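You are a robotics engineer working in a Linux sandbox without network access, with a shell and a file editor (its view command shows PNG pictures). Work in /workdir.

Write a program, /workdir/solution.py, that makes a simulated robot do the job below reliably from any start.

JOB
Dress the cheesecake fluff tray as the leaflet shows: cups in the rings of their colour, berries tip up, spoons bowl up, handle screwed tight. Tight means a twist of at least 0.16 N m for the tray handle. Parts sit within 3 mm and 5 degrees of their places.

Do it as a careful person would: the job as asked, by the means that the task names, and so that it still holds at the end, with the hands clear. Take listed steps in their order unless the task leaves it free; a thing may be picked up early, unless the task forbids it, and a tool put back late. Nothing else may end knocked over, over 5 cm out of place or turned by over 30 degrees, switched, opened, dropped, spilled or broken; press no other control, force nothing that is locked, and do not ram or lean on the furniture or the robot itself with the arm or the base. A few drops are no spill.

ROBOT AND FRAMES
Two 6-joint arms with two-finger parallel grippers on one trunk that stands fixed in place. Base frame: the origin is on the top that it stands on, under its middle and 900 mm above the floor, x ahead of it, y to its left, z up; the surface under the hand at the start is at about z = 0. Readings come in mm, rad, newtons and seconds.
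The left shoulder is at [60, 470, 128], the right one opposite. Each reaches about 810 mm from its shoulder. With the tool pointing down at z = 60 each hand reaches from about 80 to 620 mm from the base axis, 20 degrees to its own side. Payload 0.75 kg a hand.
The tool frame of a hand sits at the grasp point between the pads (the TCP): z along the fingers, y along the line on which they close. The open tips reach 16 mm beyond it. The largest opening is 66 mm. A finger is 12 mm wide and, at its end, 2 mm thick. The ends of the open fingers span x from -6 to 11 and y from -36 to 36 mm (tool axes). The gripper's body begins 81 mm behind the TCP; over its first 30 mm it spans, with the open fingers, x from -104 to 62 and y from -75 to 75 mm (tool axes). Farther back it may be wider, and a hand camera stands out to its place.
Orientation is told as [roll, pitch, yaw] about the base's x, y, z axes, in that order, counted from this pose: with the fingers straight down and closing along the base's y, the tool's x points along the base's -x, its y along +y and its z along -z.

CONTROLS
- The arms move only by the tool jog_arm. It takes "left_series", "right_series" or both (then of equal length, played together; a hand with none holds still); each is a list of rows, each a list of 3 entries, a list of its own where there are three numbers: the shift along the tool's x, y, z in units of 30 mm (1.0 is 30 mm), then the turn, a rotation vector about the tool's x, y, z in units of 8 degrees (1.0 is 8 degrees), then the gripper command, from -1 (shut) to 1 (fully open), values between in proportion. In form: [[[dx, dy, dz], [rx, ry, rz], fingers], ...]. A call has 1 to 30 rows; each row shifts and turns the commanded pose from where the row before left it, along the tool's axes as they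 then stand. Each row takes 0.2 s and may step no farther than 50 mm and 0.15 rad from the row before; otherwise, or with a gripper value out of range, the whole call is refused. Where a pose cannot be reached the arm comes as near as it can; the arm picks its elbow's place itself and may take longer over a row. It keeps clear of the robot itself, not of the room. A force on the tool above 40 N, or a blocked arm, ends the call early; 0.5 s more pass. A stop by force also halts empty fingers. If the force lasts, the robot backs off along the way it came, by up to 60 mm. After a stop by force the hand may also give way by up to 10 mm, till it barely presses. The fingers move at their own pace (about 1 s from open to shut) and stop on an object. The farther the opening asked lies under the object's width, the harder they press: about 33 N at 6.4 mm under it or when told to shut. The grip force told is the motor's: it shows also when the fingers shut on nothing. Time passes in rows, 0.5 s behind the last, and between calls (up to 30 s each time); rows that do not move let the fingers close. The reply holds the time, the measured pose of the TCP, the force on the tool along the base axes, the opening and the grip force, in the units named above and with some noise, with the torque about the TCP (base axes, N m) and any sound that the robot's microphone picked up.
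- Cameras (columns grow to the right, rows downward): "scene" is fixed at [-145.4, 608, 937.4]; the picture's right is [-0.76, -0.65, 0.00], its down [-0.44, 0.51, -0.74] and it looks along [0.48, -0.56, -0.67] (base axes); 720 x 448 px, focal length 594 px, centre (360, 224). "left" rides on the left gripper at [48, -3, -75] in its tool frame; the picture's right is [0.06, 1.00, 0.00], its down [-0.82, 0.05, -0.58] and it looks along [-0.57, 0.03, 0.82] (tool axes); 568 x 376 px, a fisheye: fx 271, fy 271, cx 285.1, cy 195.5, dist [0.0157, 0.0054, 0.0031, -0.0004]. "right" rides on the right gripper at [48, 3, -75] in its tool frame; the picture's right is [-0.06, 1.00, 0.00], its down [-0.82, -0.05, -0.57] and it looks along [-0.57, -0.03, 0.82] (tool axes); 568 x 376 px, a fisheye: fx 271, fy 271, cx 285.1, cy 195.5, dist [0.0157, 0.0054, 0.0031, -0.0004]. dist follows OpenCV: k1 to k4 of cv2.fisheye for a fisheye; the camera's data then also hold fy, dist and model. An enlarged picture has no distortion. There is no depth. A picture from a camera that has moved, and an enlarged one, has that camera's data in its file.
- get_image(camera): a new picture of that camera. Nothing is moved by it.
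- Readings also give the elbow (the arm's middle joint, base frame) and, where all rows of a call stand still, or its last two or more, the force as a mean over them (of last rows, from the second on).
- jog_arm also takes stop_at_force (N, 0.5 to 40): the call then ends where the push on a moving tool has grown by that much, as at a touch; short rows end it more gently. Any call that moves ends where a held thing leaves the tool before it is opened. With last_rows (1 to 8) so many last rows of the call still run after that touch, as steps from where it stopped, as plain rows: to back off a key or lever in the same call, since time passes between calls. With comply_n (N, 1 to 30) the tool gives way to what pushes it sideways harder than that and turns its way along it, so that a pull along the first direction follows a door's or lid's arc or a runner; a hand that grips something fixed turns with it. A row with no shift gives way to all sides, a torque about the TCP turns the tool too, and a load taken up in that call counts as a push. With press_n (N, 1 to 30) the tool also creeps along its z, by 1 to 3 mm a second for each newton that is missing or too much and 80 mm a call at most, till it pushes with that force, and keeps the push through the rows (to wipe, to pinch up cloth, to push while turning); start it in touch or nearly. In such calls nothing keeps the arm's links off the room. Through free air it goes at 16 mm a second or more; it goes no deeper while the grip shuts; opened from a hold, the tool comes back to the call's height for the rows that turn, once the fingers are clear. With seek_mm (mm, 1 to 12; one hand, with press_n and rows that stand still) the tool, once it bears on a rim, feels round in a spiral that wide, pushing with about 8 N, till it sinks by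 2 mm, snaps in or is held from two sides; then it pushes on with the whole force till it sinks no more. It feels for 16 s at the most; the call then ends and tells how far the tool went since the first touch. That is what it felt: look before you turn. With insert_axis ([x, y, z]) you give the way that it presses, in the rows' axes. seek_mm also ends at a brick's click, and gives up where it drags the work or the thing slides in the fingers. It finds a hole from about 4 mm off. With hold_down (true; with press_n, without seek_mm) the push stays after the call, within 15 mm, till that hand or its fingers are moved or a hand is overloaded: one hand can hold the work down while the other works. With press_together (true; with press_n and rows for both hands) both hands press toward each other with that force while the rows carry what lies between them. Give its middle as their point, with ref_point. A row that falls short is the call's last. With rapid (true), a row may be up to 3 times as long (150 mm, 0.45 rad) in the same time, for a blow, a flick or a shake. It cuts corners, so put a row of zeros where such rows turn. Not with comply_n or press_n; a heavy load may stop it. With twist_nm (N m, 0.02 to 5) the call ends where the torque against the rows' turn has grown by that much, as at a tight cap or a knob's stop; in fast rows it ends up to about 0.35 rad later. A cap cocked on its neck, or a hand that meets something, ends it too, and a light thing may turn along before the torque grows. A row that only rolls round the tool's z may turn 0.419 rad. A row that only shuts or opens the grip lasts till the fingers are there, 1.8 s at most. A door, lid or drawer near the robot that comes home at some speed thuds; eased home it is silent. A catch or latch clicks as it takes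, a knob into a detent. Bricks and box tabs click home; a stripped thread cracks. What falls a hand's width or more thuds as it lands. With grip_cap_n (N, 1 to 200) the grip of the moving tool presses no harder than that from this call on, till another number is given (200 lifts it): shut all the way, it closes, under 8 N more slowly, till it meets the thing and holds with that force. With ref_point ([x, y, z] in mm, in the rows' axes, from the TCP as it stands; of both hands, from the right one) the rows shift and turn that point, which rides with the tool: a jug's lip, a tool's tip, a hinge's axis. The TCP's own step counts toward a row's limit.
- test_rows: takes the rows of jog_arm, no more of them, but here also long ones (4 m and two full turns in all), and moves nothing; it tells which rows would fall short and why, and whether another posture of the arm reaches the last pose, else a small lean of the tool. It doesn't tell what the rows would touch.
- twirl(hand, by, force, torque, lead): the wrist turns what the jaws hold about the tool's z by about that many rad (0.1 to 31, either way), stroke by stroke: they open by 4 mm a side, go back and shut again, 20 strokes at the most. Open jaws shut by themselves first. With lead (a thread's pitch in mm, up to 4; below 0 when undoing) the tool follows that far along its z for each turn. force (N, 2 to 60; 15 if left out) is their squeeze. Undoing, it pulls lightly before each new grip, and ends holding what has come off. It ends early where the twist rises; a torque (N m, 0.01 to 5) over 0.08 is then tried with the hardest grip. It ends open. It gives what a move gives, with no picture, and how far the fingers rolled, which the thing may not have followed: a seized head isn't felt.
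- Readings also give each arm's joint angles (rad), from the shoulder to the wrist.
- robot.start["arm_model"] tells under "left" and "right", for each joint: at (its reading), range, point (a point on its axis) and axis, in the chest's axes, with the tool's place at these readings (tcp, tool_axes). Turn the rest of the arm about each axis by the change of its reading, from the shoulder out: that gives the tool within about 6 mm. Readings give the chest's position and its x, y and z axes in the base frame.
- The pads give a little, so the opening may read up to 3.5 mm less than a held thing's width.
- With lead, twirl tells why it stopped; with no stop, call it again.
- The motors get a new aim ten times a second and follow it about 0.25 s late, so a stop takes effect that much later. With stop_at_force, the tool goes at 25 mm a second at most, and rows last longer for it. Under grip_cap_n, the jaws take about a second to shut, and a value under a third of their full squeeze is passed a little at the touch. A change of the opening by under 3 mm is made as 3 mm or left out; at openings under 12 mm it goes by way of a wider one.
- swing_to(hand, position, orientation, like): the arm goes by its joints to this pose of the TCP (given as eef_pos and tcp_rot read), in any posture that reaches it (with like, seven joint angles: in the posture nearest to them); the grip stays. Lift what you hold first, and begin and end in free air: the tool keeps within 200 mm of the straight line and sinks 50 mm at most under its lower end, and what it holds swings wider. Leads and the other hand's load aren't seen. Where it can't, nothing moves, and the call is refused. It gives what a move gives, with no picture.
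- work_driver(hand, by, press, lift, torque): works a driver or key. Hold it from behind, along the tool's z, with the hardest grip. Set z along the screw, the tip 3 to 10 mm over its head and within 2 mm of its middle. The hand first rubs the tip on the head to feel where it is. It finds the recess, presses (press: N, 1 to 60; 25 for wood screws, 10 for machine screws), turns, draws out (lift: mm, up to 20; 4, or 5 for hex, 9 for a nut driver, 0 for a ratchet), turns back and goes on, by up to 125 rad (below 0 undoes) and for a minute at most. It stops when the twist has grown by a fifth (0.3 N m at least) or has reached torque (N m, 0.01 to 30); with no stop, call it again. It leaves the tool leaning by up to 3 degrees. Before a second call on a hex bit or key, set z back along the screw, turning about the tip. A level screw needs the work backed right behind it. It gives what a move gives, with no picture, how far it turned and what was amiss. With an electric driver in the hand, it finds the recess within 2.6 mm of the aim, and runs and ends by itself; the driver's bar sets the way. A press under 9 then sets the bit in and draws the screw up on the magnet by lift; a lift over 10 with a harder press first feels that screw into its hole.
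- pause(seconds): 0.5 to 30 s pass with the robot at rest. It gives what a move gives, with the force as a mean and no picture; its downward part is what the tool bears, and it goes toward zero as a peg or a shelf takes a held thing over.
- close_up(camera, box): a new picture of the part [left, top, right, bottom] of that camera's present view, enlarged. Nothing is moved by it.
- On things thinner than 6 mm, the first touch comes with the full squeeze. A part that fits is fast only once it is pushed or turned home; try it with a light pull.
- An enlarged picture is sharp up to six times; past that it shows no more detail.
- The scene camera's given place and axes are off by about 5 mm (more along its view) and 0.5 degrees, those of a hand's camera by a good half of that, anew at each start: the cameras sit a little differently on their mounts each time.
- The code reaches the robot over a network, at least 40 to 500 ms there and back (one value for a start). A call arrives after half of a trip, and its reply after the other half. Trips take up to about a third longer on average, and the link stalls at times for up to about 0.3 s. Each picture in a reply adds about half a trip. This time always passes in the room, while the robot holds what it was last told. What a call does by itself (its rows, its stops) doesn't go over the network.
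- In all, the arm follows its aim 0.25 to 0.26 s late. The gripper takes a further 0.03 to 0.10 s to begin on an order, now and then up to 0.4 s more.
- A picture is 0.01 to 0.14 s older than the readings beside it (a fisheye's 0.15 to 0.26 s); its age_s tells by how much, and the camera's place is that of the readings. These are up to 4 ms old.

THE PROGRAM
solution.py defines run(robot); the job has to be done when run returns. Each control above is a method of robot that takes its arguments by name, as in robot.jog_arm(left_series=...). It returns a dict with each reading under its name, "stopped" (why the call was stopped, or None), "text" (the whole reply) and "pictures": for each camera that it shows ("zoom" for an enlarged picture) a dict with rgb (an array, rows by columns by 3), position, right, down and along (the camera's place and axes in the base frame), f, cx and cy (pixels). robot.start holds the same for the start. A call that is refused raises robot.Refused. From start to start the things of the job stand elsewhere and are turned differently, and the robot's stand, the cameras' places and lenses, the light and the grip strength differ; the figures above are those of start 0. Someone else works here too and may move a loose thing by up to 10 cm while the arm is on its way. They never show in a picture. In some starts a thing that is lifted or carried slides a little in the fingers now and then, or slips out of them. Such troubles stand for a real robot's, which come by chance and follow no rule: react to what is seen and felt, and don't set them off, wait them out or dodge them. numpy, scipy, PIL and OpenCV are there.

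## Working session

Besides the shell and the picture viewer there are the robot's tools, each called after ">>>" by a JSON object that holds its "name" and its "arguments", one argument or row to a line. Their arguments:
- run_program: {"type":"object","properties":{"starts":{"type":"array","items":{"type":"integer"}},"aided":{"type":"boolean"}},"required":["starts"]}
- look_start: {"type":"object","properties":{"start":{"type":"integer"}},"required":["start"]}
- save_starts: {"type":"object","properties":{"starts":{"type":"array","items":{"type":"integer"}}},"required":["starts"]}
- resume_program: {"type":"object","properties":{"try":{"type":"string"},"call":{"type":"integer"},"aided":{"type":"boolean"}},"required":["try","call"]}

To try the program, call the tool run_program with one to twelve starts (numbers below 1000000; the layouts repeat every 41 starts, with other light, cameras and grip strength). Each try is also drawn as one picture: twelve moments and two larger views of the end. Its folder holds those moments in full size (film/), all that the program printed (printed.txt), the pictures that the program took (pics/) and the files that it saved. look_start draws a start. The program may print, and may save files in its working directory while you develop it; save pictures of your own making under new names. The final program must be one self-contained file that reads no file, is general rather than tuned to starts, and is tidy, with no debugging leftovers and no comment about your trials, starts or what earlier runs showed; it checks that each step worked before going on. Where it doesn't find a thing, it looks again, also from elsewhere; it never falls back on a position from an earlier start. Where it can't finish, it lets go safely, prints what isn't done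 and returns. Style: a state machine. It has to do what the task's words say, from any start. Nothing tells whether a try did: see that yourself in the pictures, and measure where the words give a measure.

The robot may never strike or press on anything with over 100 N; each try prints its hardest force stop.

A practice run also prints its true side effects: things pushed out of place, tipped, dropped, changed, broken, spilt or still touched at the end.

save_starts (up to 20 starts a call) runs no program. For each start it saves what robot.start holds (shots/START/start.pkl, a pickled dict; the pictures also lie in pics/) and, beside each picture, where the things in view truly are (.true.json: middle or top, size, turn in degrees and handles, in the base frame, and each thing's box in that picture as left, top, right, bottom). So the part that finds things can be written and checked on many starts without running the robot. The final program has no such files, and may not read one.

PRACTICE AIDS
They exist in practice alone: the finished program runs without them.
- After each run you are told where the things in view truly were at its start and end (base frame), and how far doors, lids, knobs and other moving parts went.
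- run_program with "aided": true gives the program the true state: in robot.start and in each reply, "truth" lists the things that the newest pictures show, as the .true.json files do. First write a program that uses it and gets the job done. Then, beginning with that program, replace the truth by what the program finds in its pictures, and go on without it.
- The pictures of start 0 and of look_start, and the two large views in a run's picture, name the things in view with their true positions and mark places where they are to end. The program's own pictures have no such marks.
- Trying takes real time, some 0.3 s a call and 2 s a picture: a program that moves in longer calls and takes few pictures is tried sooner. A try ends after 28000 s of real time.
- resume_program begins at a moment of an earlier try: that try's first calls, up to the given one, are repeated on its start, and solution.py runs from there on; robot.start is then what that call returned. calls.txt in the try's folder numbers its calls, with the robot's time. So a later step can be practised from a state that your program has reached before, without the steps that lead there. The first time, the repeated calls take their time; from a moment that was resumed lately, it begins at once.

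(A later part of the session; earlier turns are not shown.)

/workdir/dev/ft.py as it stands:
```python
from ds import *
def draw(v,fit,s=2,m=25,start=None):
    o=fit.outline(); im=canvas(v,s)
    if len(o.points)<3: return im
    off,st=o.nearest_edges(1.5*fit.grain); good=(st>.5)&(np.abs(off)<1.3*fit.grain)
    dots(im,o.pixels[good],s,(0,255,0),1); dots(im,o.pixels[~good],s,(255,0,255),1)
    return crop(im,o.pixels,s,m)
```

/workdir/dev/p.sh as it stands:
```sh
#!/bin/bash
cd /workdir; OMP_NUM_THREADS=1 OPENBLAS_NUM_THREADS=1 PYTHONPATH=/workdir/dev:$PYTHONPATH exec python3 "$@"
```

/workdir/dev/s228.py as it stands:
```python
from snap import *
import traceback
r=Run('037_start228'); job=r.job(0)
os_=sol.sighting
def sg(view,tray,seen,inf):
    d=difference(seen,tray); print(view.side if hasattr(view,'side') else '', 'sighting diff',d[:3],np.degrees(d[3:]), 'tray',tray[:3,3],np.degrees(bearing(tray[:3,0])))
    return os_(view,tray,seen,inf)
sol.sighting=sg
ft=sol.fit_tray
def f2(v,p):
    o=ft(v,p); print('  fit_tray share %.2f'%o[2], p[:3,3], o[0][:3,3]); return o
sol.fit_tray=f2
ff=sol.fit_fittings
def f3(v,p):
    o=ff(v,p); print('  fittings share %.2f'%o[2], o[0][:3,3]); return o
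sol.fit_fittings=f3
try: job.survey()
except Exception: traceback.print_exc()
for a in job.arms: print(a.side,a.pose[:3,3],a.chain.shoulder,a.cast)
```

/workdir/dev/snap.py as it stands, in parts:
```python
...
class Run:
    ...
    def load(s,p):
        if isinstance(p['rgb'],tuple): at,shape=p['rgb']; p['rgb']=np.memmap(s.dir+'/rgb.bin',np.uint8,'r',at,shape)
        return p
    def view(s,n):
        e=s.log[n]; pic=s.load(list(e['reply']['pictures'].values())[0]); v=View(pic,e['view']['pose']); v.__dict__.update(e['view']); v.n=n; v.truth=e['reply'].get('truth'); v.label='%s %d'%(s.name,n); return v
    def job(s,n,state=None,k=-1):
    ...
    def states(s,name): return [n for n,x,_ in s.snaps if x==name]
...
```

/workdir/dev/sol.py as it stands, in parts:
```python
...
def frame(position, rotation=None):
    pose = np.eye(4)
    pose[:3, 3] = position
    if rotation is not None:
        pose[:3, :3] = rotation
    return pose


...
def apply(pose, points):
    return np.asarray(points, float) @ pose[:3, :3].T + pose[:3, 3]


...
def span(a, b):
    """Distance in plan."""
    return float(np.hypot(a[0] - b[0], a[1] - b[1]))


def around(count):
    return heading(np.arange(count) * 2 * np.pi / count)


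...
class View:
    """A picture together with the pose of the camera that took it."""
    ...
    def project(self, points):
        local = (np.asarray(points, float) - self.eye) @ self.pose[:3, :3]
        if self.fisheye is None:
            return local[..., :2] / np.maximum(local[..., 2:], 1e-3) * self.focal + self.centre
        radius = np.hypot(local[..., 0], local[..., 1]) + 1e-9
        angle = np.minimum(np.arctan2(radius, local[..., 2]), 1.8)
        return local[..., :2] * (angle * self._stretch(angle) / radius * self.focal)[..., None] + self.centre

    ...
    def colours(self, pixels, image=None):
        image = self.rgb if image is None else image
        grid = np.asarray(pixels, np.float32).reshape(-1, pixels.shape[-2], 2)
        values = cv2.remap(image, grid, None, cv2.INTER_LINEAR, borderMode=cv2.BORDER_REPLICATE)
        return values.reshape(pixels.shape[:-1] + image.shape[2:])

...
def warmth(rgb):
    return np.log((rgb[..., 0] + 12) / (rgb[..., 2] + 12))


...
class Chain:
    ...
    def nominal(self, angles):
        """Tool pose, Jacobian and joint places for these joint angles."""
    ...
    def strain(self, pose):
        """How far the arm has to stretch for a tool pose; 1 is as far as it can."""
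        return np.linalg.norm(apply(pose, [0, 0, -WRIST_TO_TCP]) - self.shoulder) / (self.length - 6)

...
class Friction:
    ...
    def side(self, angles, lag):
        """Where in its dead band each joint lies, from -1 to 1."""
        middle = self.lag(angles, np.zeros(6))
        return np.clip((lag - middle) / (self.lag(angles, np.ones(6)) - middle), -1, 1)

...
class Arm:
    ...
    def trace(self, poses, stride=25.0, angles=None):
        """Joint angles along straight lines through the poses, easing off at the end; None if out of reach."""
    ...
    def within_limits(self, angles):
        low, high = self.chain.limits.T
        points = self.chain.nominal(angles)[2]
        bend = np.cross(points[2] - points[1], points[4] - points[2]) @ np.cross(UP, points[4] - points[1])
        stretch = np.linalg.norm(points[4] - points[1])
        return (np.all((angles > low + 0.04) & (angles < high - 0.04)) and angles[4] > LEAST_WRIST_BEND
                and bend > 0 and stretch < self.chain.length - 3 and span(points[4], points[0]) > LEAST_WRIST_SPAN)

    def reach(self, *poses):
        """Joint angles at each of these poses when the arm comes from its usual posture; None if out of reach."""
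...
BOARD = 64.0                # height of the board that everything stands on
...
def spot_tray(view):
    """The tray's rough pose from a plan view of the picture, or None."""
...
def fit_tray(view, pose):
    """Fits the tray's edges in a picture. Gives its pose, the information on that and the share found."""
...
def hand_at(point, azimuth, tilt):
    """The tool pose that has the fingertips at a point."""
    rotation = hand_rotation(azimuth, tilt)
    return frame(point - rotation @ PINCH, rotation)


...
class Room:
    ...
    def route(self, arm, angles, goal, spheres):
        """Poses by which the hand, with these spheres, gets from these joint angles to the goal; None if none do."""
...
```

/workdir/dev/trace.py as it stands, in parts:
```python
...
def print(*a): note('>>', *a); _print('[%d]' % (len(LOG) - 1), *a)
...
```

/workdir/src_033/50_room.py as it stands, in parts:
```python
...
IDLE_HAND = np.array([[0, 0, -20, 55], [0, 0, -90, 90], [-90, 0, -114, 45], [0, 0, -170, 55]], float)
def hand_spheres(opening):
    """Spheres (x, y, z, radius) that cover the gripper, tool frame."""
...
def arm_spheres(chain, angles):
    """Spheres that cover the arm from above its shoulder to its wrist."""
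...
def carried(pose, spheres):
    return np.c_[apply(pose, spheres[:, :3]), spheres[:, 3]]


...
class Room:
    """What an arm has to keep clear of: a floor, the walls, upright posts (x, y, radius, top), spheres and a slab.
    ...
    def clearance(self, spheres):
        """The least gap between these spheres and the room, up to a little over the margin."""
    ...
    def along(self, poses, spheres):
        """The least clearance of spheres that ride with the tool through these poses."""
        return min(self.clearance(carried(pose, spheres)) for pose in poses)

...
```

```bash
cd /workdir && sed -n 150,320p src/30_arm.py; sed -n 60,174p src/50_room.py
```

```text
                gain = self.doubt @ row / (row @ self.doubt @ row + noise)
                self.state += gain * surprise
                self.doubt -= np.outer(gain, row @ self.doubt)
        self.state[6:18] = np.maximum(self.state[6:18], np.r_[np.full(6, 0.001), np.zeros(6)])


class Arm:
    """Moves one hand to real poses and takes its pictures."""

    def __init__(self, robot, side):
        self.robot, self.side = robot, side
        self.chain = Chain(robot.start, side)
        self.friction = Friction(self.chain)
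        self.lens = View(robot.start["pictures"][side], np.eye(4))
        self.sign = 1 if side == "left" else -1
        self.grip = 1.0
        self.cast = np.zeros(3)     # the colour cast that is taken out of its camera's pictures
        self.angles = self.chain.rest
        self.read(robot.start)
        self.command = self.angles.copy()

    def read(self, reply):
        self.reply = reply
        rough = np.array(reply[self.side + "_joint angles"])[self.chain.driven]
        self._locate(read_pose(reply, self.side), rough)
        self.opening = reply[self.side + "_width"]

    def _locate(self, pose, rough):
        exact = self.chain.solve(pose, rough, self.chain.nominal)
        self.angles = exact if exact is not None and np.abs(exact - rough).max() < 0.05 else rough

    @property
    def pose(self):
        return self.chain.real(self.angles)[0]

    def _view(self, take):
        """The view that a call gives; a grainy picture is averaged with one or two more."""
        pictures = [take()]
        pictures += [take() for level in (2.0, 2.6) if grain(pictures[0]["rgb"]) > level]
        self._locate(camera_frame(pictures[-1]) @ invert(self.chain.mount), self.angles)
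        view = View(pictures[-1], None)
        view.rgb = np.float32(np.mean([one["rgb"] for one in pictures], 0) * np.exp(self.cast.max() - self.cast))
        view.angles, view.opening = self.angles, self.opening
        return self.posed(view)

    def posed(self, view):
        """A view of this arm's with the poses of its hand and camera as the arm's model now has them."""
        view.hand = self.chain.real(view.angles)[0]
        view.pose = view.hand @ self.chain.real_mount()
        return view

    def look(self):
        return self._view(lambda: self.robot.get_image(camera=self.side)["pictures"][self.side])

    def look_at(self, points, margin=12):
        """An enlarged picture of what lies round these points."""
        self.lens.pose = self.pose @ self.chain.real_mount()
        pixels = self.lens.project(np.atleast_2d(points))
        half = np.clip(np.ptp(pixels, axis=0).max() / 2 + margin, 45, self.lens.size.min() / 2 - 1)
        middle = np.clip((pixels.min(0) + pixels.max(0)) / 2, half, self.lens.size - half)
        box = [int(v) for v in np.r_[middle - half, middle + half]]
        return self._view(lambda: self.robot.close_up(camera=self.side, box=box)["pictures"]["zoom"])

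    def trace(self, poses, stride=25.0, angles=None):
        """Joint angles along straight lines through the poses, easing off at the end; None if out of reach."""
        angles = self.angles if angles is None else angles
        here, path = self.chain.real(angles)[0], []
        for goal in poses:
            change = difference(goal, here)
            length = max(np.linalg.norm(change[:3]), 250 * np.linalg.norm(change[3:]), 1e-6)
            marks = list(np.linspace(0, 1, int(np.ceil(length / stride)) + 1)[1:])
            if goal is poses[-1] and length / len(marks) > 6:
                marks.insert(-1, 1 - 0.3 / len(marks))
            for mark in marks:
                angles = self.chain.solve(nudge(here, change * mark), angles, self.chain.real)
                if angles is None or not self.within_limits(angles):
                    return None
                path.append(angles)
            here = goal
        return path

    def within_limits(self, angles):
        low, high = self.chain.limits.T
        points = self.chain.nominal(angles)[2]
        bend = np.cross(points[2] - points[1], points[4] - points[2]) @ np.cross(UP, points[4] - points[1])
        stretch = np.linalg.norm(points[4] - points[1])
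        return (np.all((angles > low + 0.04) & (angles < high - 0.04)) and angles[4] > LEAST_WRIST_BEND
                and bend > 0 and stretch < self.chain.length - 3 and span(points[4], points[0]) > LEAST_WRIST_SPAN)

    def reach(self, *poses):
        """Joint angles at each of these poses when the arm comes from its usual posture; None if out of reach."""
        if any(self.chain.strain(pose) > 0.99 for pose in poses):
            return None
        angles, postures = self.chain.rest.copy(), []
        angles[0] = bearing(apply(poses[0], [0, 0, -WRIST_TO_TCP]) - self.chain.shoulder)
        angles[5] = 0.0
        for pose in poses:
            path = self.trace([pose], 70.0, angles)
            if path is None:
                return None
            angles = path[-1]
            postures.append(angles)
        return postures

    def _rows(self, commands):
        """Rows for jog_arm, and the joint command that each ends at."""
        rows, ends, waiting = [], [self.command], list(commands)
        while waiting:
            step = invert(self.chain.nominal(ends[-1])[0]) @ self.chain.nominal(waiting[0])[0]
            shift, turn = step[:3, 3], rotvec(step[:3, :3])
            if np.linalg.norm(shift) > 47 or np.linalg.norm(turn) > 0.14:
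                waiting.insert(0, (ends[-1] + waiting[0]) / 2)
            else:
                rows.append([(shift / 30).tolist(), (np.degrees(turn) / 8).tolist(), self.grip])
                ends.append(waiting.pop(0))
        return rows, ends[1:]

    def _jog(self, rows, **options):
        self.read(self.robot.jog_arm(**{self.side + "_series": rows}, **options))
        if self.reply["stopped"] or "out of reach" in self.reply["text"]:
            self.command = self.angles.copy()
            self.friction.forget_offset(self.pose[:3, 3])
            raise Trouble("the %s arm was %s" % (self.side, self.reply["stopped"] or "short of its aim"))

    def move(self, *poses, stride=25.0, free=True):
        """Moves through the poses with each joint's lag added; free tells that nothing is touched on the way."""
        path = self.trace(poses, stride)
        if path is None:
            raise OutOfReach("the %s arm cannot reach a pose it needs" % self.side)
        previous = turned = self.angles
        side = self.friction.side(previous, self.command - previous)
        commands = []
        for angles in path:
            step = angles - previous
            turned = np.where(step * side < 0, previous, turned)
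            side = np.clip(side + step / 0.0006, -1, 1)
            commands.append(angles + self.friction.lag(angles, side))
            previous = angles
        rows, ends = self._rows(commands + commands[-1:])
        for first in range(0, len(rows), 30):
            self._jog(rows[first:first + 30])
            self.command = ends[min(first + 30, len(rows)) - 1]
        if free:
            self.friction.learn(self.angles, self.command - self.angles, side, previous - turned)

    def miss(self, target, point=PINCH):
        """How far a point of the tool frame lies from where the target pose would put it."""
        return apply(self.pose, point) - apply(target, point)

    def aimed(self, target, point=PINCH):
        """The pose that puts a point of the tool frame where the target does, and leaves a slight lean as it is."""
        turn = difference(self.pose, target)[3:]
        rotation = rot(turn * min(1.0, 0.012 / (np.linalg.norm(turn) + 1e-9))) @ target[:3, :3]
        return frame(apply(target, point) - rotation @ point, rotation)

    def settle(self, target, point=PINCH, within=(0.7, 0.7, 1.5), tries=6, free=True):
        """Corrects in small steps till the point of the tool frame is where the target pose puts it."""
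        for attempt in range(tries):
            if np.linalg.norm(self.miss(target, point) / within) < 1 + 0.12 * attempt:
                break
            self.move(self.aimed(target, point), free=free)

    def set_opening(self, opening, force=200):
        self.grip = float(np.clip(2 * opening / FULL_OPENING - 1, -1, 1))
        self._jog([[[0, 0, 0], [0, 0, 0], self.grip]] * 3, grip_cap_n=force)

    def twist(self):
        """The torque that resists a clockwise turn of the hand about its fingers."""
        return float(-np.array(self.reply[self.side + "_wrist_torque"]) @ self.pose[:3, 2])


        self.posts = np.reshape(posts, (-1, 4)).astype(float)
        self.spheres = np.reshape(spheres, (-1, 4)).astype(float)

    def clearance(self, spheres):
        """The least gap between these spheres and the room, up to a little over the margin."""
        centres, radii = spheres[:, :3], spheres[:, 3]
        x, y, z = centres.T
        gap = min(WAY_MARGIN + 2, (z - radii).min() - self.floor, SIDE_WALL - (np.abs(y) + radii).max(),
                  BACK_WALL + (0.25 * (z - BOARD) - x - radii).min())
        if self.slab:
            local = apply(invert(self.slab[0]), centres)
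            beyond = np.c_[np.abs(local[:, :2]) - self.slab[1], local[:, 2]]
            gap = (np.linalg.norm(np.maximum(beyond, 0), axis=1) - radii).min(initial=gap)
        low = z - radii < self.posts[:, 3].max(initial=0) + gap
        if low.any():
            x, y, z, radius = spheres[low].T[..., None]
            near = (self.posts[:, 3] + gap > (z - radius).min()) & overlap(self.posts[:, :3], spheres[low], gap)
            px, py, girth, top = self.posts[near].T
            beside, above = np.hypot(x - px, y - py) - girth, z - top
            apart = np.where((beside > 0) & (above > 0), np.hypot(beside, above), np.maximum(beside, above))
            gap = (apart - radius).min(initial=gap)
        near = self.spheres[overlap(self.spheres[:, [0, 1, 3]], spheres, gap)]
        return float((cdist(centres, near[:, :3]) - radii[:, None] - near[:, 3]).min(initial=gap))

    def along(self, poses, spheres):
        """The least clearance of spheres that ride with the tool through these poses."""
        return min(self.clearance(carried(pose, spheres)) for pose in poses)

    def admits(self, arm, path):
        """Whether there is a path of joint angles and the arm's links are clear all along it."""
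        return path is not None and all(self.clearance(arm_spheres(arm.chain, angles)) > 0 for angles in path)

    def route(self, arm, angles, goal, spheres):
        """Poses by which the hand, with these spheres, gets from these joint angles to the goal; None if none do."""
        start = arm.chain.real(angles)[0]
        ends = [(pose[:3, 3], self.along([pose], spheres) - 1.0) for pose in (start, goal)]
        posture = arm.reach(goal)
        if ends[1][1] < -1 or not self.admits(arm, posture):
            return None

        def clear(pose):
            need = min([WAY_MARGIN] + [gap + np.linalg.norm((pose[:3, 3] - end) * [0.15, 0.15, 0.04])
                                       for end, gap in ends])
            return self.along([pose], spheres) >= need

        def passable(*poses):
            return all(clear(step) for stride in (45.0, 10.0)
                       for a, b in zip(poses, poses[1:]) for step in between(a, b, stride))

        def gates(end):
            """Poses above an end, some drawn in toward the shoulder or pushed out, that lead straight to it."""
            inward = unit((arm.chain.shoulder - end[:3, 3]) * [1, 1, 0])
            poses = [shifted(end, rise * UP + back * inward)
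                     for rise in (0, 12, 25, 40, 55, 70, 90, 115, 145, 180) for back in (0, 30, 70, -40)]
            return [end] + [pose for pose in poses[1:] if arm.chain.strain(pose) < 0.995 and passable(end, pose)]

        def ways():
            yield [start, goal]
            sideways = np.cross(UP, unit((goal - start)[:3, 3] * [1, 1, 0]))
            halfway = arm.chain.real((angles + posture[0]) / 2)[0][:3, :3]
            far_round, options = abs(posture[0][5] - angles[5]) > 2.2, []
            for first, last, detour in product(gates(start), gates(goal), (0, 50, -50, 120, -120)):
                legs = np.linalg.norm(np.diff([pose[:3, 3] for pose in (start, first, last, goal)], axis=0), axis=1)
                options.append((legs @ [1.5, 1, 1.5] + 1.5 * abs(detour), first, detour, last))
            for _, first, detour, last in sorted(options, key=lambda option: option[0]):
                middle = frame((first + last)[:3, 3] / 2 + detour * sideways, halfway)
                yield [first] + [middle] * bool(detour or far_round) + [last]

        for way in islice((way for way in ways() if passable(*way)), 150):
            poses = [pose for pose in way if pose is not start and pose is not goal] + [goal]
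            if self.admits(arm, arm.trace(poses, angles=angles)):
                return poses
        return None

    def postures(self, arm, choices, opening, way_in):
        """Of (penalty, tool pose, ...) choices, those that the arm can take by their way in, the best first."""
        spheres, rated = hand_spheres(opening), []
        for choice in choices:
            penalty, pose = choice[:2]
            askew = abs(wrap(bearing(facing(pose)) - bearing(pose[:3, 3] - arm.chain.shoulder)))
            if askew < 2.9 and arm.chain.strain(pose) < 0.99 and self.along([pose], spheres) > 2:
                way = way_in(pose)
                gap = self.along([step for a, b in zip(way, way[1:]) for step in between(a, b, 13.0)], spheres)
                strain = max(0.0, max(arm.chain.strain(step) for step in way) - 0.94)
                if gap > 2:
                    rated.append((min(gap, 9) - 100 * strain - 1.5 * askew - 15 * (askew > 1.9) - penalty, way, choice))
        for _, way, choice in sorted(rated, key=lambda entry: -entry[0]):
            if self.admits(arm, arm.reach(*way)):
                yield choice


class Cone:
    """The poses of a leaning hand that swings clockwise about a point, by the share of the swing done.

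    ends holds the point as the arm finds it at the swing's beginning and at its end.
    """

    SWEEP = np.radians(110)

    def __init__(self, arm, point, tilt):
        self.azimuth, self.tilt, self.ends = bearing(point - arm.chain.shoulder), tilt, [point, point]

    def __call__(self, *shares):
        first, last = self.ends
        return [hand_at(first + share * (last - first), self.azimuth + (0.5 - share) * self.SWEEP, self.tilt)
                for share in shares]


def vantage(arm, point, azimuth, slant, distance):
    """The tool pose whose camera sees a point, clear of the fingers, from this far and this slant off the vertical."""
    rotation = hand_rotation(azimuth, slant - np.radians(12))
    way = heading(azimuth) * np.sin(slant) - UP * np.cos(slant)
    return frame(point - distance * way - rotation @ arm.chain.mount[:3, 3], rotation)
```

```bash
cd /workdir && cat >> dev/s228.py <<'E'
a=job.arms[1]; p=a.chain.nominal(a.angles)[2]
print(a.angles.round(3).tolist(), a.chain.limits.T.round(2).tolist(), a.within_limits(a.angles), np.linalg.norm(p[4]-p[1]), a.chain.length, span(p[4],p[0]), a.chain.strain(a.pose))
print(a.chain.errors.round(3).tolist())
o=job.arms[0]
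body = np.vstack([carried(o.pose, IDLE_HAND), arm_spheres(o.chain, o.angles)])
room=Room(BOARD+95,spheres=body)
print(room.clearance(arm_spheres(a.chain,a.angles)), room.along([a.pose],hand_spheres(a.opening)))
print(arm_spheres(a.chain,a.angles))
E
bash dev/p.sh dev/s228.py 2>&1 | tail -22; sed -n 1,60p src/50_room.py
```

```text
 sighting diff [-4.8  0.5 -0.5] [-0.1  0.1  0. ] tray [339.5 -16.5  82. ] 28.24690322761827
right [ 303.2 -369.2  313.7] [  61.3 -470.1  126.5] [0. 0. 0.]
left [320.8  70.2 218.2] [ 69.7 462.7 128.7] [ 0. -0. -0.]
[0.999, 0.388, 1.075, 0.023, 1.707, -0.561] [[-3.05, -1.82, 0.03, -3.05, -1.83, -3.05], [3.05, 1.22, 3.11, 3.05, 2.2, 3.05]] True 548.2570233966742 605.8671363169356 467.0170070342985 0.9168168375032472
[0.0, 0.001, -0.009, -0.023, -0.011, -0.008, 9.682, -7.003, 0.616, 0.001, -0.001, -0.002, 1.711, 1.913, -0.124, -0.001, 0.001, -0.0, 0.0, 0.001, -0.001, 0.0, 0.0, 0.0]
13.0 13.0
[[115.3 391.1 255.9  42. ]
 [121.8 380.9 274.1  42. ]
 [128.3 370.7 292.3  42. ]
 [134.8 360.5 310.4  42. ]
 [141.4 350.3 328.6  42. ]
 [147.9 340.  346.8  42. ]
 [154.4 329.8 365.   42. ]
 [160.9 319.6 383.1  42. ]
 [160.9 319.6 383.1  42. ]
 [183.9 283.7 388.1  42. ]
 [206.8 247.9 393.1  42. ]
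 [229.8 212.  398.1  42. ]
 [252.7 176.2 403.1  42. ]
 [275.7 140.3 408.   42. ]
 [298.6 104.5 413.   42. ]
 [321.6  68.6 418.   42. ]]
# ---------------------------------------------------------------- keeping clear

BACK_WALL, SIDE_WALL = 545.0, 640.0    # the room left to the arms: ahead of the robot and to either side
WAY_MARGIN = 11.0                      # clearance kept on the way, mm
IDLE_HAND = np.array([[0, 0, -20, 55], [0, 0, -90, 90], [-90, 0, -114, 45], [0, 0, -170, 55]], float)


def hand_spheres(opening):
    """Spheres (x, y, z, radius) that cover the gripper, tool frame."""
    spheres = []
    for depth in (0, 5, 11, 18, 26, 35, 45, 55, 66, 78):
        xs = np.linspace(-0.8 - 0.4 * min(depth, 68), 9.2 + 0.26 * min(depth, 68), 2 + depth // 15)
        ys = opening / 2 + np.linspace(0.1 * depth, 1.7 + 0.48 * depth, 2 + depth // 25)
        spheres += [(x, side * y, 15.3 - depth, 0.3) for x in xs for y in ys for side in (-1, 1)]
    spheres += [(x, y, -82, 11) for x in (-10, 10) for y in range(-68, 69, 17)]
    spheres += [(50, 0, -84, 14), (32, 0, -92, 14), (0, 0, -125, 42), (0, 0, -160, 42), (0, 0, -200, 42)]
    spheres += [(x, 0, -114, 32) for x in (-45, -75, -102)]
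    return np.array(spheres, float)


def arm_spheres(chain, angles):
    """Spheres that cover the arm from above its shoulder to its wrist."""
    joints = chain.real(angles)[2]
    shares = np.linspace(0, 1, 8)[:, None]
    centres = np.vstack([joints[1] + (0.5 + shares / 2) * (joints[2] - joints[1]),
                         joints[2] + shares * (joints[4] - joints[2])])
    return np.c_[centres, np.full(len(centres), 42.0)]


def carried(pose, spheres):
    return np.c_[apply(pose, spheres[:, :3]), spheres[:, 3]]


def hand_at(point, azimuth, tilt):
    """The tool pose that has the fingertips at a point."""
    rotation = hand_rotation(azimuth, tilt)
    return frame(point - rotation @ PINCH, rotation)


def between(start, goal, stride):
    change = difference(goal, start)
    steps = int(max(np.linalg.norm(change[:3]), 150 * np.linalg.norm(change[3:])) / stride) + 1
    return [nudge(start, change * share) for share in np.linspace(0, 1, steps + 1)]


def overlap(discs, spheres, gap):
    """Which discs (x, y, radius) come within a gap of the box that holds the spheres in plan."""
    low, high = (spheres[:, :2] - spheres[:, 3:]).min(0), (spheres[:, :2] + spheres[:, 3:]).max(0)
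    return np.all((discs[:, :2] + discs[:, 2:] + gap > low) & (discs[:, :2] - discs[:, 2:] - gap < high), 1)


class Room:
    """What an arm has to keep clear of: a floor, the walls, upright posts (x, y, radius, top), spheres and a slab.

    The slab is given by the pose of the middle of its top and its half sizes.
    """

    def __init__(self, floor, posts=(), spheres=(), slab=None):
        self.floor, self.slab = floor, slab
        self.posts = np.reshape(posts, (-1, 4)).astype(float)
```

```bash
cd /workdir && cat >> dev/s228.py <<'E'
print('rest',a.chain.rest.round(3).tolist(),o.chain.rest.round(3).tolist()); print(a.chain.axes.round(2).tolist()); print(o.chain.axes.round(2).tolist())
goal = hand_at(np.array([300.0, a.sign * 370.0, 300.0]), -0.4 * a.sign, 0.0)
print('reach',a.reach(goal)); print('trace',a.trace([goal]) is not None)
print('goal gap',room.along([goal],hand_spheres(a.opening)))
print(room.route(a,a.angles,goal,hand_spheres(a.opening)))
E
bash dev/p.sh dev/s228.py 2>&1 | tail -8
```

```text
 [321.6  68.6 418.   42. ]]
rest [1.089, 0.756, 0.204, -0.0, 2.194, 1.087] [0.546, -0.042, 1.444, -0.001, 1.75, 0.546]
[[0.0, 0.0, -1.0], [0.89, 0.46, 0.0], [0.89, 0.46, 0.0], [-0.38, 0.73, -0.57], [0.89, 0.46, 0.0], [0.01, -0.01, 1.0]]
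[[0.0, 0.0, 1.0], [-0.52, 0.85, 0.0], [-0.52, 0.85, 0.0], [0.84, 0.51, 0.17], [-0.52, 0.85, -0.0], [-0.01, -0.01, -1.0]]
reach None
trace True
goal gap 13.0
None
```

```bash
cd /workdir && cat > dev/c1.py <<'E'
from snap import *
for name in ('037_start228','037_start176','033_start176','037_start267'):
    r=Run(name); G=r.states('glance'); end=min(G[0] if G else 99,len(r.log)-1); k=0
    for n in range(end+1):
        if 'view' not in r.log[n]: continue
        v=r.view(n)
        if v.fisheye is None: continue
        k+=1
        if k>21: break
        raw=View(r.load(list(r.log[n]['reply']['pictures'].values())[0]),v.pose); raw.rgb=np.float32(raw.rgb)
        s=spot_tray(v)
        if s is None:
            s=frame([320,-7,82.]); t='-'
        else: t='%.2f'%fit_tray(v,s)[2]
        c=np.median(raw.colours(raw.project(apply(s,32*around(60)))),0)
        print(name[-3:],n,v.side[0],t,c.round().astype(int),'w%.2f'%warmth(c),end=' | ' if k%3 else '\n')
    print()
E
bash dev/p.sh dev/c1.py 2>&1 | tail -40; grep -n "def warmth" -A4 src/*.py; grep -n "warmth\|\.cast\|fit_tray\|spot_tray" src/*.py | cut -c1-170; cat dev/dry.py | head -50
```

```text
228 3 r - [196 155 133] w0.36 | 228 6 l 0.97 [151 162 168] w-0.10 | 228 9 r - [200 158 137] w0.36
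228 11 r - [198 157 135] w0.35 | 228 13 r - [198 157 135] w0.35 | 228 15 r - [180 143 123] w0.35
228 17 r - [196 155 134] w0.35 | 228 19 r - [182 143 124] w0.35 | 228 21 r - [192 151 131] w0.35
228 23 r - [205 162 140] w0.35 | 228 25 r - [200 159 137] w0.35 | 228 27 r - [222 176 152] w0.35
228 30 l 0.87 [159 170 176] w-0.10 | 228 32 l 0.78 [170 186 195] w-0.13 | 
176 4 r 0.68 [199 220 232] w-0.15 | 176 6 r 0.63 [196 217 229] w-0.15 | 176 8 r 0.63 [175 198 210] w-0.17
176 10 r 0.65 [175 196 207] w-0.16 | 176 13 r 0.64 [178 198 211] w-0.16 | 176 15 r 0.70 [186 209 221] w-0.16
176 17 r - [178 198 210] w-0.16 | 176 19 r 0.69 [192 215 227] w-0.16 | 176 21 r 0.75 [172 192 204] w-0.16
176 23 r 0.64 [190 213 226] w-0.16 | 176 26 r 0.70 [192 214 226] w-0.16 | 176 29 l 0.56 [201 224 214] w-0.06
176 31 l 0.20 [230 250 255] w-0.10 | 176 33 l 0.40 [197 220 231] w-0.15 | 176 35 l 0.28 [246 255 255] w-0.04
176 37 l 0.56 [209 237 250] w-0.17 | 176 39 l - [183 197 211] w-0.14 | 176 41 l 0.31 [239 255 255] w-0.06
176 43 l 0.40 [215 239 250] w-0.15 | 176 45 l 0.16 [217 237 247] w-0.12 | 176 47 l 0.41 [216 226 230] w-0.06

176 4 r 0.68 [198 220 231] w-0.15 | 176 7 r 0.63 [193 214 225] w-0.15 | 176 9 r 0.63 [197 221 235] w-0.17
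176 12 r 0.60 [198 221 236] w-0.17 | 176 14 r 0.63 [168 188 200] w-0.16 | 176 16 r 0.69 [182 203 216] w-0.16
176 18 r - [177 198 209] w-0.16 | 176 20 r 0.69 [197 221 233] w-0.16 | 176 22 r 0.76 [181 202 215] w-0.16
176 24 r 0.63 [195 219 232] w-0.16 | 176 27 r 0.69 [197 220 233] w-0.16 | 176 30 l 0.58 [191 212 203] w-0.05
176 32 l 0.31 [221 242 252] w-0.13 | 176 34 l 0.39 [205 230 242] w-0.16 | 176 36 l 0.28 [243 255 255] w-0.05
176 38 l 0.58 [209 237 251] w-0.17 | 176 40 l - [184 198 212] w-0.13 | 176 42 l 0.30 [238 255 255] w-0.07
176 44 l 0.36 [230 255 255] w-0.10 | 176 47 r 0.71 [191 214 225] w-0.16 | 176 49 r 0.62 [188 211 222] w-0.16

267 3 r 0.54 [210 226 227] w-0.07 | 267 5 r 0.41 [228 245 248] w-0.08 | 267 7 r 0.60 [194 210 212] w-0.08
267 9 r 0.49 [205 225 231] w-0.12 | 267 11 r 0.54 [184 202 209] w-0.12 | 267 13 r 0.50 [206 228 238] w-0.14
267 15 r 0.65 [186 206 216] w-0.14 | 267 17 r 0.62 [194 215 224] w-0.14 | 267 19 r 0.65 [193 213 223] w-0.14
267 21 r 0.49 [197 217 226] w-0.13 | 267 23 r 0.53 [207 227 237] w-0.13 | 267 27 l 0.53 [201 217 220] w-0.09
267 31 l 0.24 [220 238 249] w-0.12 | 267 35 l 0.32 [200 221 234] w-0.14 | 267 39 l 0.24 [247 255 255] w-0.03
267 42 l 0.58 [195 217 231] w-0.16 | 267 46 l - [174 194 204] w-0.15 | 267 50 l 0.32 [224 242 254] w-0.12
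267 54 l 0.37 [209 229 242] w-0.14 | 267 58 l 0.18 [219 237 249] w-0.12 | 267 61 l 0.40 [235 246 255] w-0.08

src/20_view.py:138:def warmth(rgb):
src/20_view.py-139-    return np.log((rgb[..., 0] + 12) / (rgb[..., 2] + 12))
src/20_view.py-140-
src/20_view.py-141-
src/20_view.py:138:def warmth(rgb):
src/30_arm.py:166:        self.cast = np.zeros(3)     # the colour cast that is taken out of its camera's pictures
src/30_arm.py:191:        view.rgb = np.float32(np.mean([one["rgb"] for one in pictures], 0) * np.exp(self.cast.max() - self.cast))
src/40_tray.py:18:def spot_tray(view):
src/40_tray.py:28:    evidences = [np.float32(lit * np.clip((neutral - warmth(plan)) / 0.04, -1, 1) * (warmth(plan) > -0.75))
src/40_tray.py:49:def fit_tray(view, pose):
src/40_tray.py:55:        pixels, strength, warm, blue = lines.best(-lines.slope(warmth(lines.rgb)))
src/40_tray.py:57:        found = (expected & (strength > 0.12) & (warmth(blue) < warmth(warm) - 0.15) & (warmth(blue) < 0.12)
src/47_scan.py:27:    """As fit_tray, but by all of the tray's shapes: it holds where glare has washed the colours out."""
src/47_scan.py:238:        wood = (rgb.mean(-1) > 60) & (warmth(rgb) > np.where(rgb[..., 0] > 245, 0.12, 0.28))
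src/70_job.py:119:                pose = spot_tray(view)
src/70_job.py:121:                    pose, _, share = fit_tray(view, pose)
src/70_job.py:138:            rough = spot_tray(views[-1])
src/70_job.py:140:            seen, information, share = fit_tray(views[-1], rough)
src/70_job.py:142:                arm.cast = arm.cast + np.clip(colour_cast(views[-1], seen), -0.15, 0.15) / (len(sightings) + 1)
"""kinematic dry run of the state machine from a snapshot: beliefs are the truth"""
from snap import *
import sol,builtins
LOGS=[]
def _move(arm,*poses,stride=25.0,free=True):
    path=arm.trace(poses,stride)
    if path is None: raise Trouble('cannot reach')
    arm.angles=path[-1]; arm.rows=getattr(arm,'rows',0)+len(path)
def _open(arm,opening,force=200):
    arm.opening=opening if opening else np.mean(JOB[0].part.widths)+(3 if isinstance(JOB[0].part,Handle) else 0)
Arm.move=_move; Arm.set_opening=_open; Arm.look=lambda a:None; Arm.look_at=lambda a,*k:None; Arm.twist=lambda a:1.0
Job.sight_part=lambda j,v:True; Job.roll_call=lambda j,*a:True; Job.sight_seat=lambda j,*a:np.eye(4)
def _aim(j): j.goal=frame(j.table.spot(j.seat),j.goal[:3,:3]); return True
def _check(j): j.seat.done=True; return j.choose
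def _inspect(j): j.unseen.clear(); return j.choose
def _search(j):
    p=j.part; p.lost=False; p.pose=upright(p.pose) if lean(p.pose)<.3 else p.pose; j.barred.clear(); return j.choose
def _screw(j): j.tight=True; return j.choose
Job.view_berries=lambda j:j.choose; Job.aim=_aim; Job.check=_check; Job.inspect=_inspect; Job.search=_search; Job.screw=_screw
JOB=[None]
def upgrade(j):
    j.errands=[]; j.strokes=0; j.cone=None; j.troubles=[]; j.replans=0
    for p in j.table.parts: p.opening=p.openings[0]
    for s in j.table.seats:
        s.put=getattr(s,'put',None); s.examined=False
    return j
def dry(j,stop=lambda j:False,limit=400):
    JOB[0]=j; state=j.choose; out=[]; t=time.process_time(); tag=''
    for _ in range(limit):
        name=state.__name__; t0=time.process_time()
        if name=='choose' and stop(j): break
        try: state=state()
        except Trouble as e: out.append('!%s:%s'%(name,e)); j.troubles.append(type(e)); state=j.recover
        p=j.part
        if name=='approach' and state.__name__!='grip': out.append('barred(%s %.0fs)'%(p.name,time.process_time()-t0))
        if name=='make_room': out.append('room(%s %.0fs)'%(''.join(e.name[0] for e in j.errands),time.process_time()-t0))
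        if name=='approach': dt=time.process_time()-t0
        if name=='grip': tag='%s%s t%d o%d j%.2f'%(p.name[:2],p.arm.side[0].upper(),np.degrees(np.arctan2((p.pose@j.grasp)[:3,2]@facing(p.pose@j.grasp),-(p.pose@j.grasp)[2,2])),p.opening,p.arm.angles[4])+(' %.0fs'%dt if dt>3 else '')
        if name=='touch_down': out.append(tag+' T%d s%.2f'%(np.degrees(np.arctan2(p.arm.pose[:3,2]@facing(p.arm.pose),-p.arm.pose[2,2])),p.arm.chain.strain(p.arm.pose)))
        if name=='set_aside': out.append('ASIDE')
        if name=='let_go': out.append(tag+(' laid' if p.tipped else ' stood'))
        if not state: break
    return out,time.process_time()-t
if __name__=='__main__':
    for name in sys.argv[1:]:
        r=Run(name); j=upgrade(r.job(r.states('approach')[0],'approach'))
        out,t=dry(j); print(name,'%.0fs'%t,sum(s.done for s in j.table.seats),' | '.join(out))
```

```bash
cd /workdir && cat > dev/c2.py <<'E'
import pickle,glob,numpy as np
seen={}
for f in sorted(glob.glob('shots/*/start.pkl'),key=lambda f:int(f.split('/')[1])):
    s=pickle.load(open(f,'rb')); n=int(f.split('/')[1])
    k=tuple(np.round(np.r_[s['left_joint angles'],s['right_joint angles']][[0,1,3,5,7,8,10,12]],1))
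    seen.setdefault(k,[]).append(n)
for k,v in seen.items(): print([float(x) for x in k],len(v),v[:8])
E
python3 dev/c2.py | cut -c1-150 | head -70
```

```text
[-0.0, -0.3, 1.6, 1.9, 0.9, -0.0, 1.3, 1.9] 2 [0, 231]
[-0.0, -0.1, 1.5, 1.7, 0.7, -0.0, 1.4, 1.8] 8 [1, 10, 18, 24, 205, 249, 270, 272]
[1.1, 0.4, 0.8, 2.0, 0.9, 0.1, 1.1, 1.9] 1 [2]
[0.0, -0.1, 1.5, 1.7, 0.3, -0.0, 1.4, 1.8] 2 [3, 256]
[0.0, -0.1, 1.5, 1.7, 0.7, -0.1, 1.5, 1.7] 3 [4, 23, 210]
[1.1, 0.6, 0.5, 2.1, 0.2, -0.1, 1.5, 1.7] 1 [5]
[0.0, -0.1, 1.5, 1.7, 0.5, -0.0, 1.4, 1.8] 2 [6, 225]
[1.1, 0.4, 0.8, 1.9, 0.9, 0.2, 1.2, 1.8] 1 [7]
[0.0, -0.1, 1.5, 1.7, 0.7, -0.0, 1.4, 1.7] 1 [8]
[0.0, -0.1, 1.5, 1.7, 0.6, -0.2, 1.6, 1.7] 3 [9, 29, 261]
[1.1, 0.4, 0.9, 1.9, 0.9, 0.2, 1.0, 1.9] 1 [11]
[1.1, 0.7, 0.4, 2.1, 0.7, -0.1, 1.5, 1.7] 2 [12, 273]
[1.1, 0.6, 0.5, 2.1, 0.9, 0.2, 1.2, 1.8] 1 [13]
[1.1, 0.7, 0.3, 2.1, 0.4, -0.0, 1.4, 1.7] 1 [14]
[1.1, 0.6, 0.4, 2.1, 0.7, 0.0, 1.4, 1.8] 1 [15]
[1.1, 0.5, 0.6, 2.0, 0.9, 0.2, 1.2, 1.8] 1 [16]
[1.1, 0.5, 0.7, 2.0, 0.6, -0.1, 1.3, 1.9] 1 [17]
[1.1, 0.6, 0.5, 2.1, 0.9, 0.1, 1.3, 1.8] 1 [19]
[1.1, 0.7, 0.4, 2.1, 0.6, -0.2, 1.4, 1.9] 1 [20]
[1.1, 0.3, 1.0, 1.9, 0.9, -0.0, 1.4, 1.8] 2 [21, 226]
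[-0.0, -0.1, 1.5, 1.7, 0.4, -0.1, 1.5, 1.7] 1 [22]
[1.1, 0.7, 0.3, 2.1, 0.4, -0.1, 1.5, 1.7] 1 [25]
[0.0, -0.3, 1.6, 1.9, 0.7, -0.1, 1.3, 1.9] 1 [26]
[-0.0, -0.1, 1.5, 1.7, 0.9, -0.0, 1.4, 1.8] 2 [27, 208]
[0.0, -0.3, 1.6, 1.9, 0.9, 0.0, 1.2, 1.9] 1 [28]
[1.1, 0.6, 0.6, 2.0, 0.9, -0.0, 1.3, 1.9] 1 [30]
[-0.0, -0.1, 1.5, 1.7, 0.5, -0.1, 1.5, 1.7] 1 [206]
[1.1, 0.3, 1.0, 1.9, 0.9, 0.2, 1.2, 1.8] 1 [207]
[1.1, 0.8, 0.2, 2.2, 0.6, -0.1, 1.4, 1.9] 1 [209]
[0.0, -0.1, 1.5, 1.7, 0.6, -0.1, 1.5, 1.7] 1 [211]
[1.1, 0.4, 0.9, 1.9, 0.9, 0.2, 1.2, 1.8] 1 [212]
[0.0, -0.1, 1.5, 1.7, 0.2, -0.0, 1.4, 1.8] 1 [213]
[1.1, 0.6, 0.5, 2.0, 0.6, -0.2, 1.5, 1.8] 1 [214]
[1.1, 0.6, 0.5, 2.0, 0.7, -0.0, 1.4, 1.8] 1 [215]
[1.1, 0.3, 1.0, 1.9, 0.9, 0.1, 1.3, 1.8] 1 [216]
[1.1, 0.7, 0.4, 2.1, 0.6, -0.1, 1.3, 2.0] 2 [217, 258]
[1.1, 0.4, 0.8, 1.9, 0.7, -0.0, 1.4, 1.8] 1 [218]
[1.1, 0.5, 0.6, 2.0, 0.5, -0.1, 1.3, 2.0] 1 [219]
[0.0, -0.3, 1.6, 1.9, 0.9, -0.1, 1.4, 1.8] 1 [220]
[1.1, 0.5, 0.7, 2.0, 0.9, 0.2, 1.2, 1.8] 1 [221]
[1.1, 0.6, 0.5, 2.1, 0.7, -0.1, 1.5, 1.7] 1 [222]
[-0.0, -0.3, 1.6, 1.9, 0.6, -0.1, 1.4, 1.9] 3 [223, 229, 251]
[1.1, 0.5, 0.7, 2.0, 0.9, 0.1, 1.2, 1.8] 2 [224, 267]
[1.1, 0.8, 0.2, 2.2, 0.6, -0.2, 1.4, 1.9] 1 [227]
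[1.1, 0.8, 0.2, 2.2, 0.5, -0.0, 1.4, 1.8] 1 [228]
[1.1, 0.7, 0.4, 2.1, 0.7, -0.0, 1.4, 1.8] 1 [230]
[1.1, 0.6, 0.5, 2.1, 0.7, -0.1, 1.4, 1.8] 1 [232]
[1.1, 0.5, 0.7, 2.0, 0.9, 0.0, 1.4, 1.8] 1 [233]
[1.1, 0.6, 0.5, 2.0, 0.3, -0.1, 1.5, 1.7] 1 [234]
[1.1, 0.5, 0.6, 2.0, 0.9, -0.0, 1.4, 1.7] 1 [235]
[1.1, 0.5, 0.6, 2.0, 0.6, -0.0, 1.4, 1.8] 1 [246]
[1.1, 0.6, 0.5, 2.1, 0.6, -0.1, 1.4, 1.9] 1 [247]
[1.1, 0.4, 0.9, 1.9, 0.7, 0.0, 1.4, 1.8] 1 [248]
[0.0, -0.3, 1.6, 1.9, 0.6, -0.1, 1.3, 2.0] 1 [250]
[1.1, 0.5, 0.6, 2.0, 0.9, -0.0, 1.3, 1.9] 1 [252]
[1.1, 0.3, 1.0, 1.9, 0.7, -0.0, 1.4, 1.8] 1 [253]
[1.1, 0.5, 0.7, 2.0, 0.7, -0.0, 1.4, 1.8] 3 [254, 255, 265]
[1.1, 0.4, 0.8, 1.9, 0.9, 0.1, 1.3, 1.8] 2 [257, 259]
[1.1, 0.6, 0.5, 2.1, 0.6, -0.1, 1.2, 2.0] 1 [260]
[1.1, 0.5, 0.6, 2.0, 0.9, 0.1, 1.3, 1.8] 1 [262]
[0.0, -0.3, 1.6, 1.9, 0.6, -0.2, 1.5, 1.9] 2 [263, 268]
[-0.0, -0.1, 1.5, 1.7, 0.4, -0.0, 1.4, 1.8] 1 [264]
[1.1, 0.5, 0.6, 2.0, 0.6, -0.1, 1.3, 2.0] 1 [266]
[1.1, 0.5, 0.6, 2.0, 0.7, 0.0, 1.4, 1.8] 1 [269]
[0.0, -0.3, 1.6, 1.9, 0.9, -0.1, 1.3, 1.9] 1 [271]
[0.0, -0.1, 1.5, 1.7, 0.5, -0.2, 1.6, 1.7] 1 [274]
```

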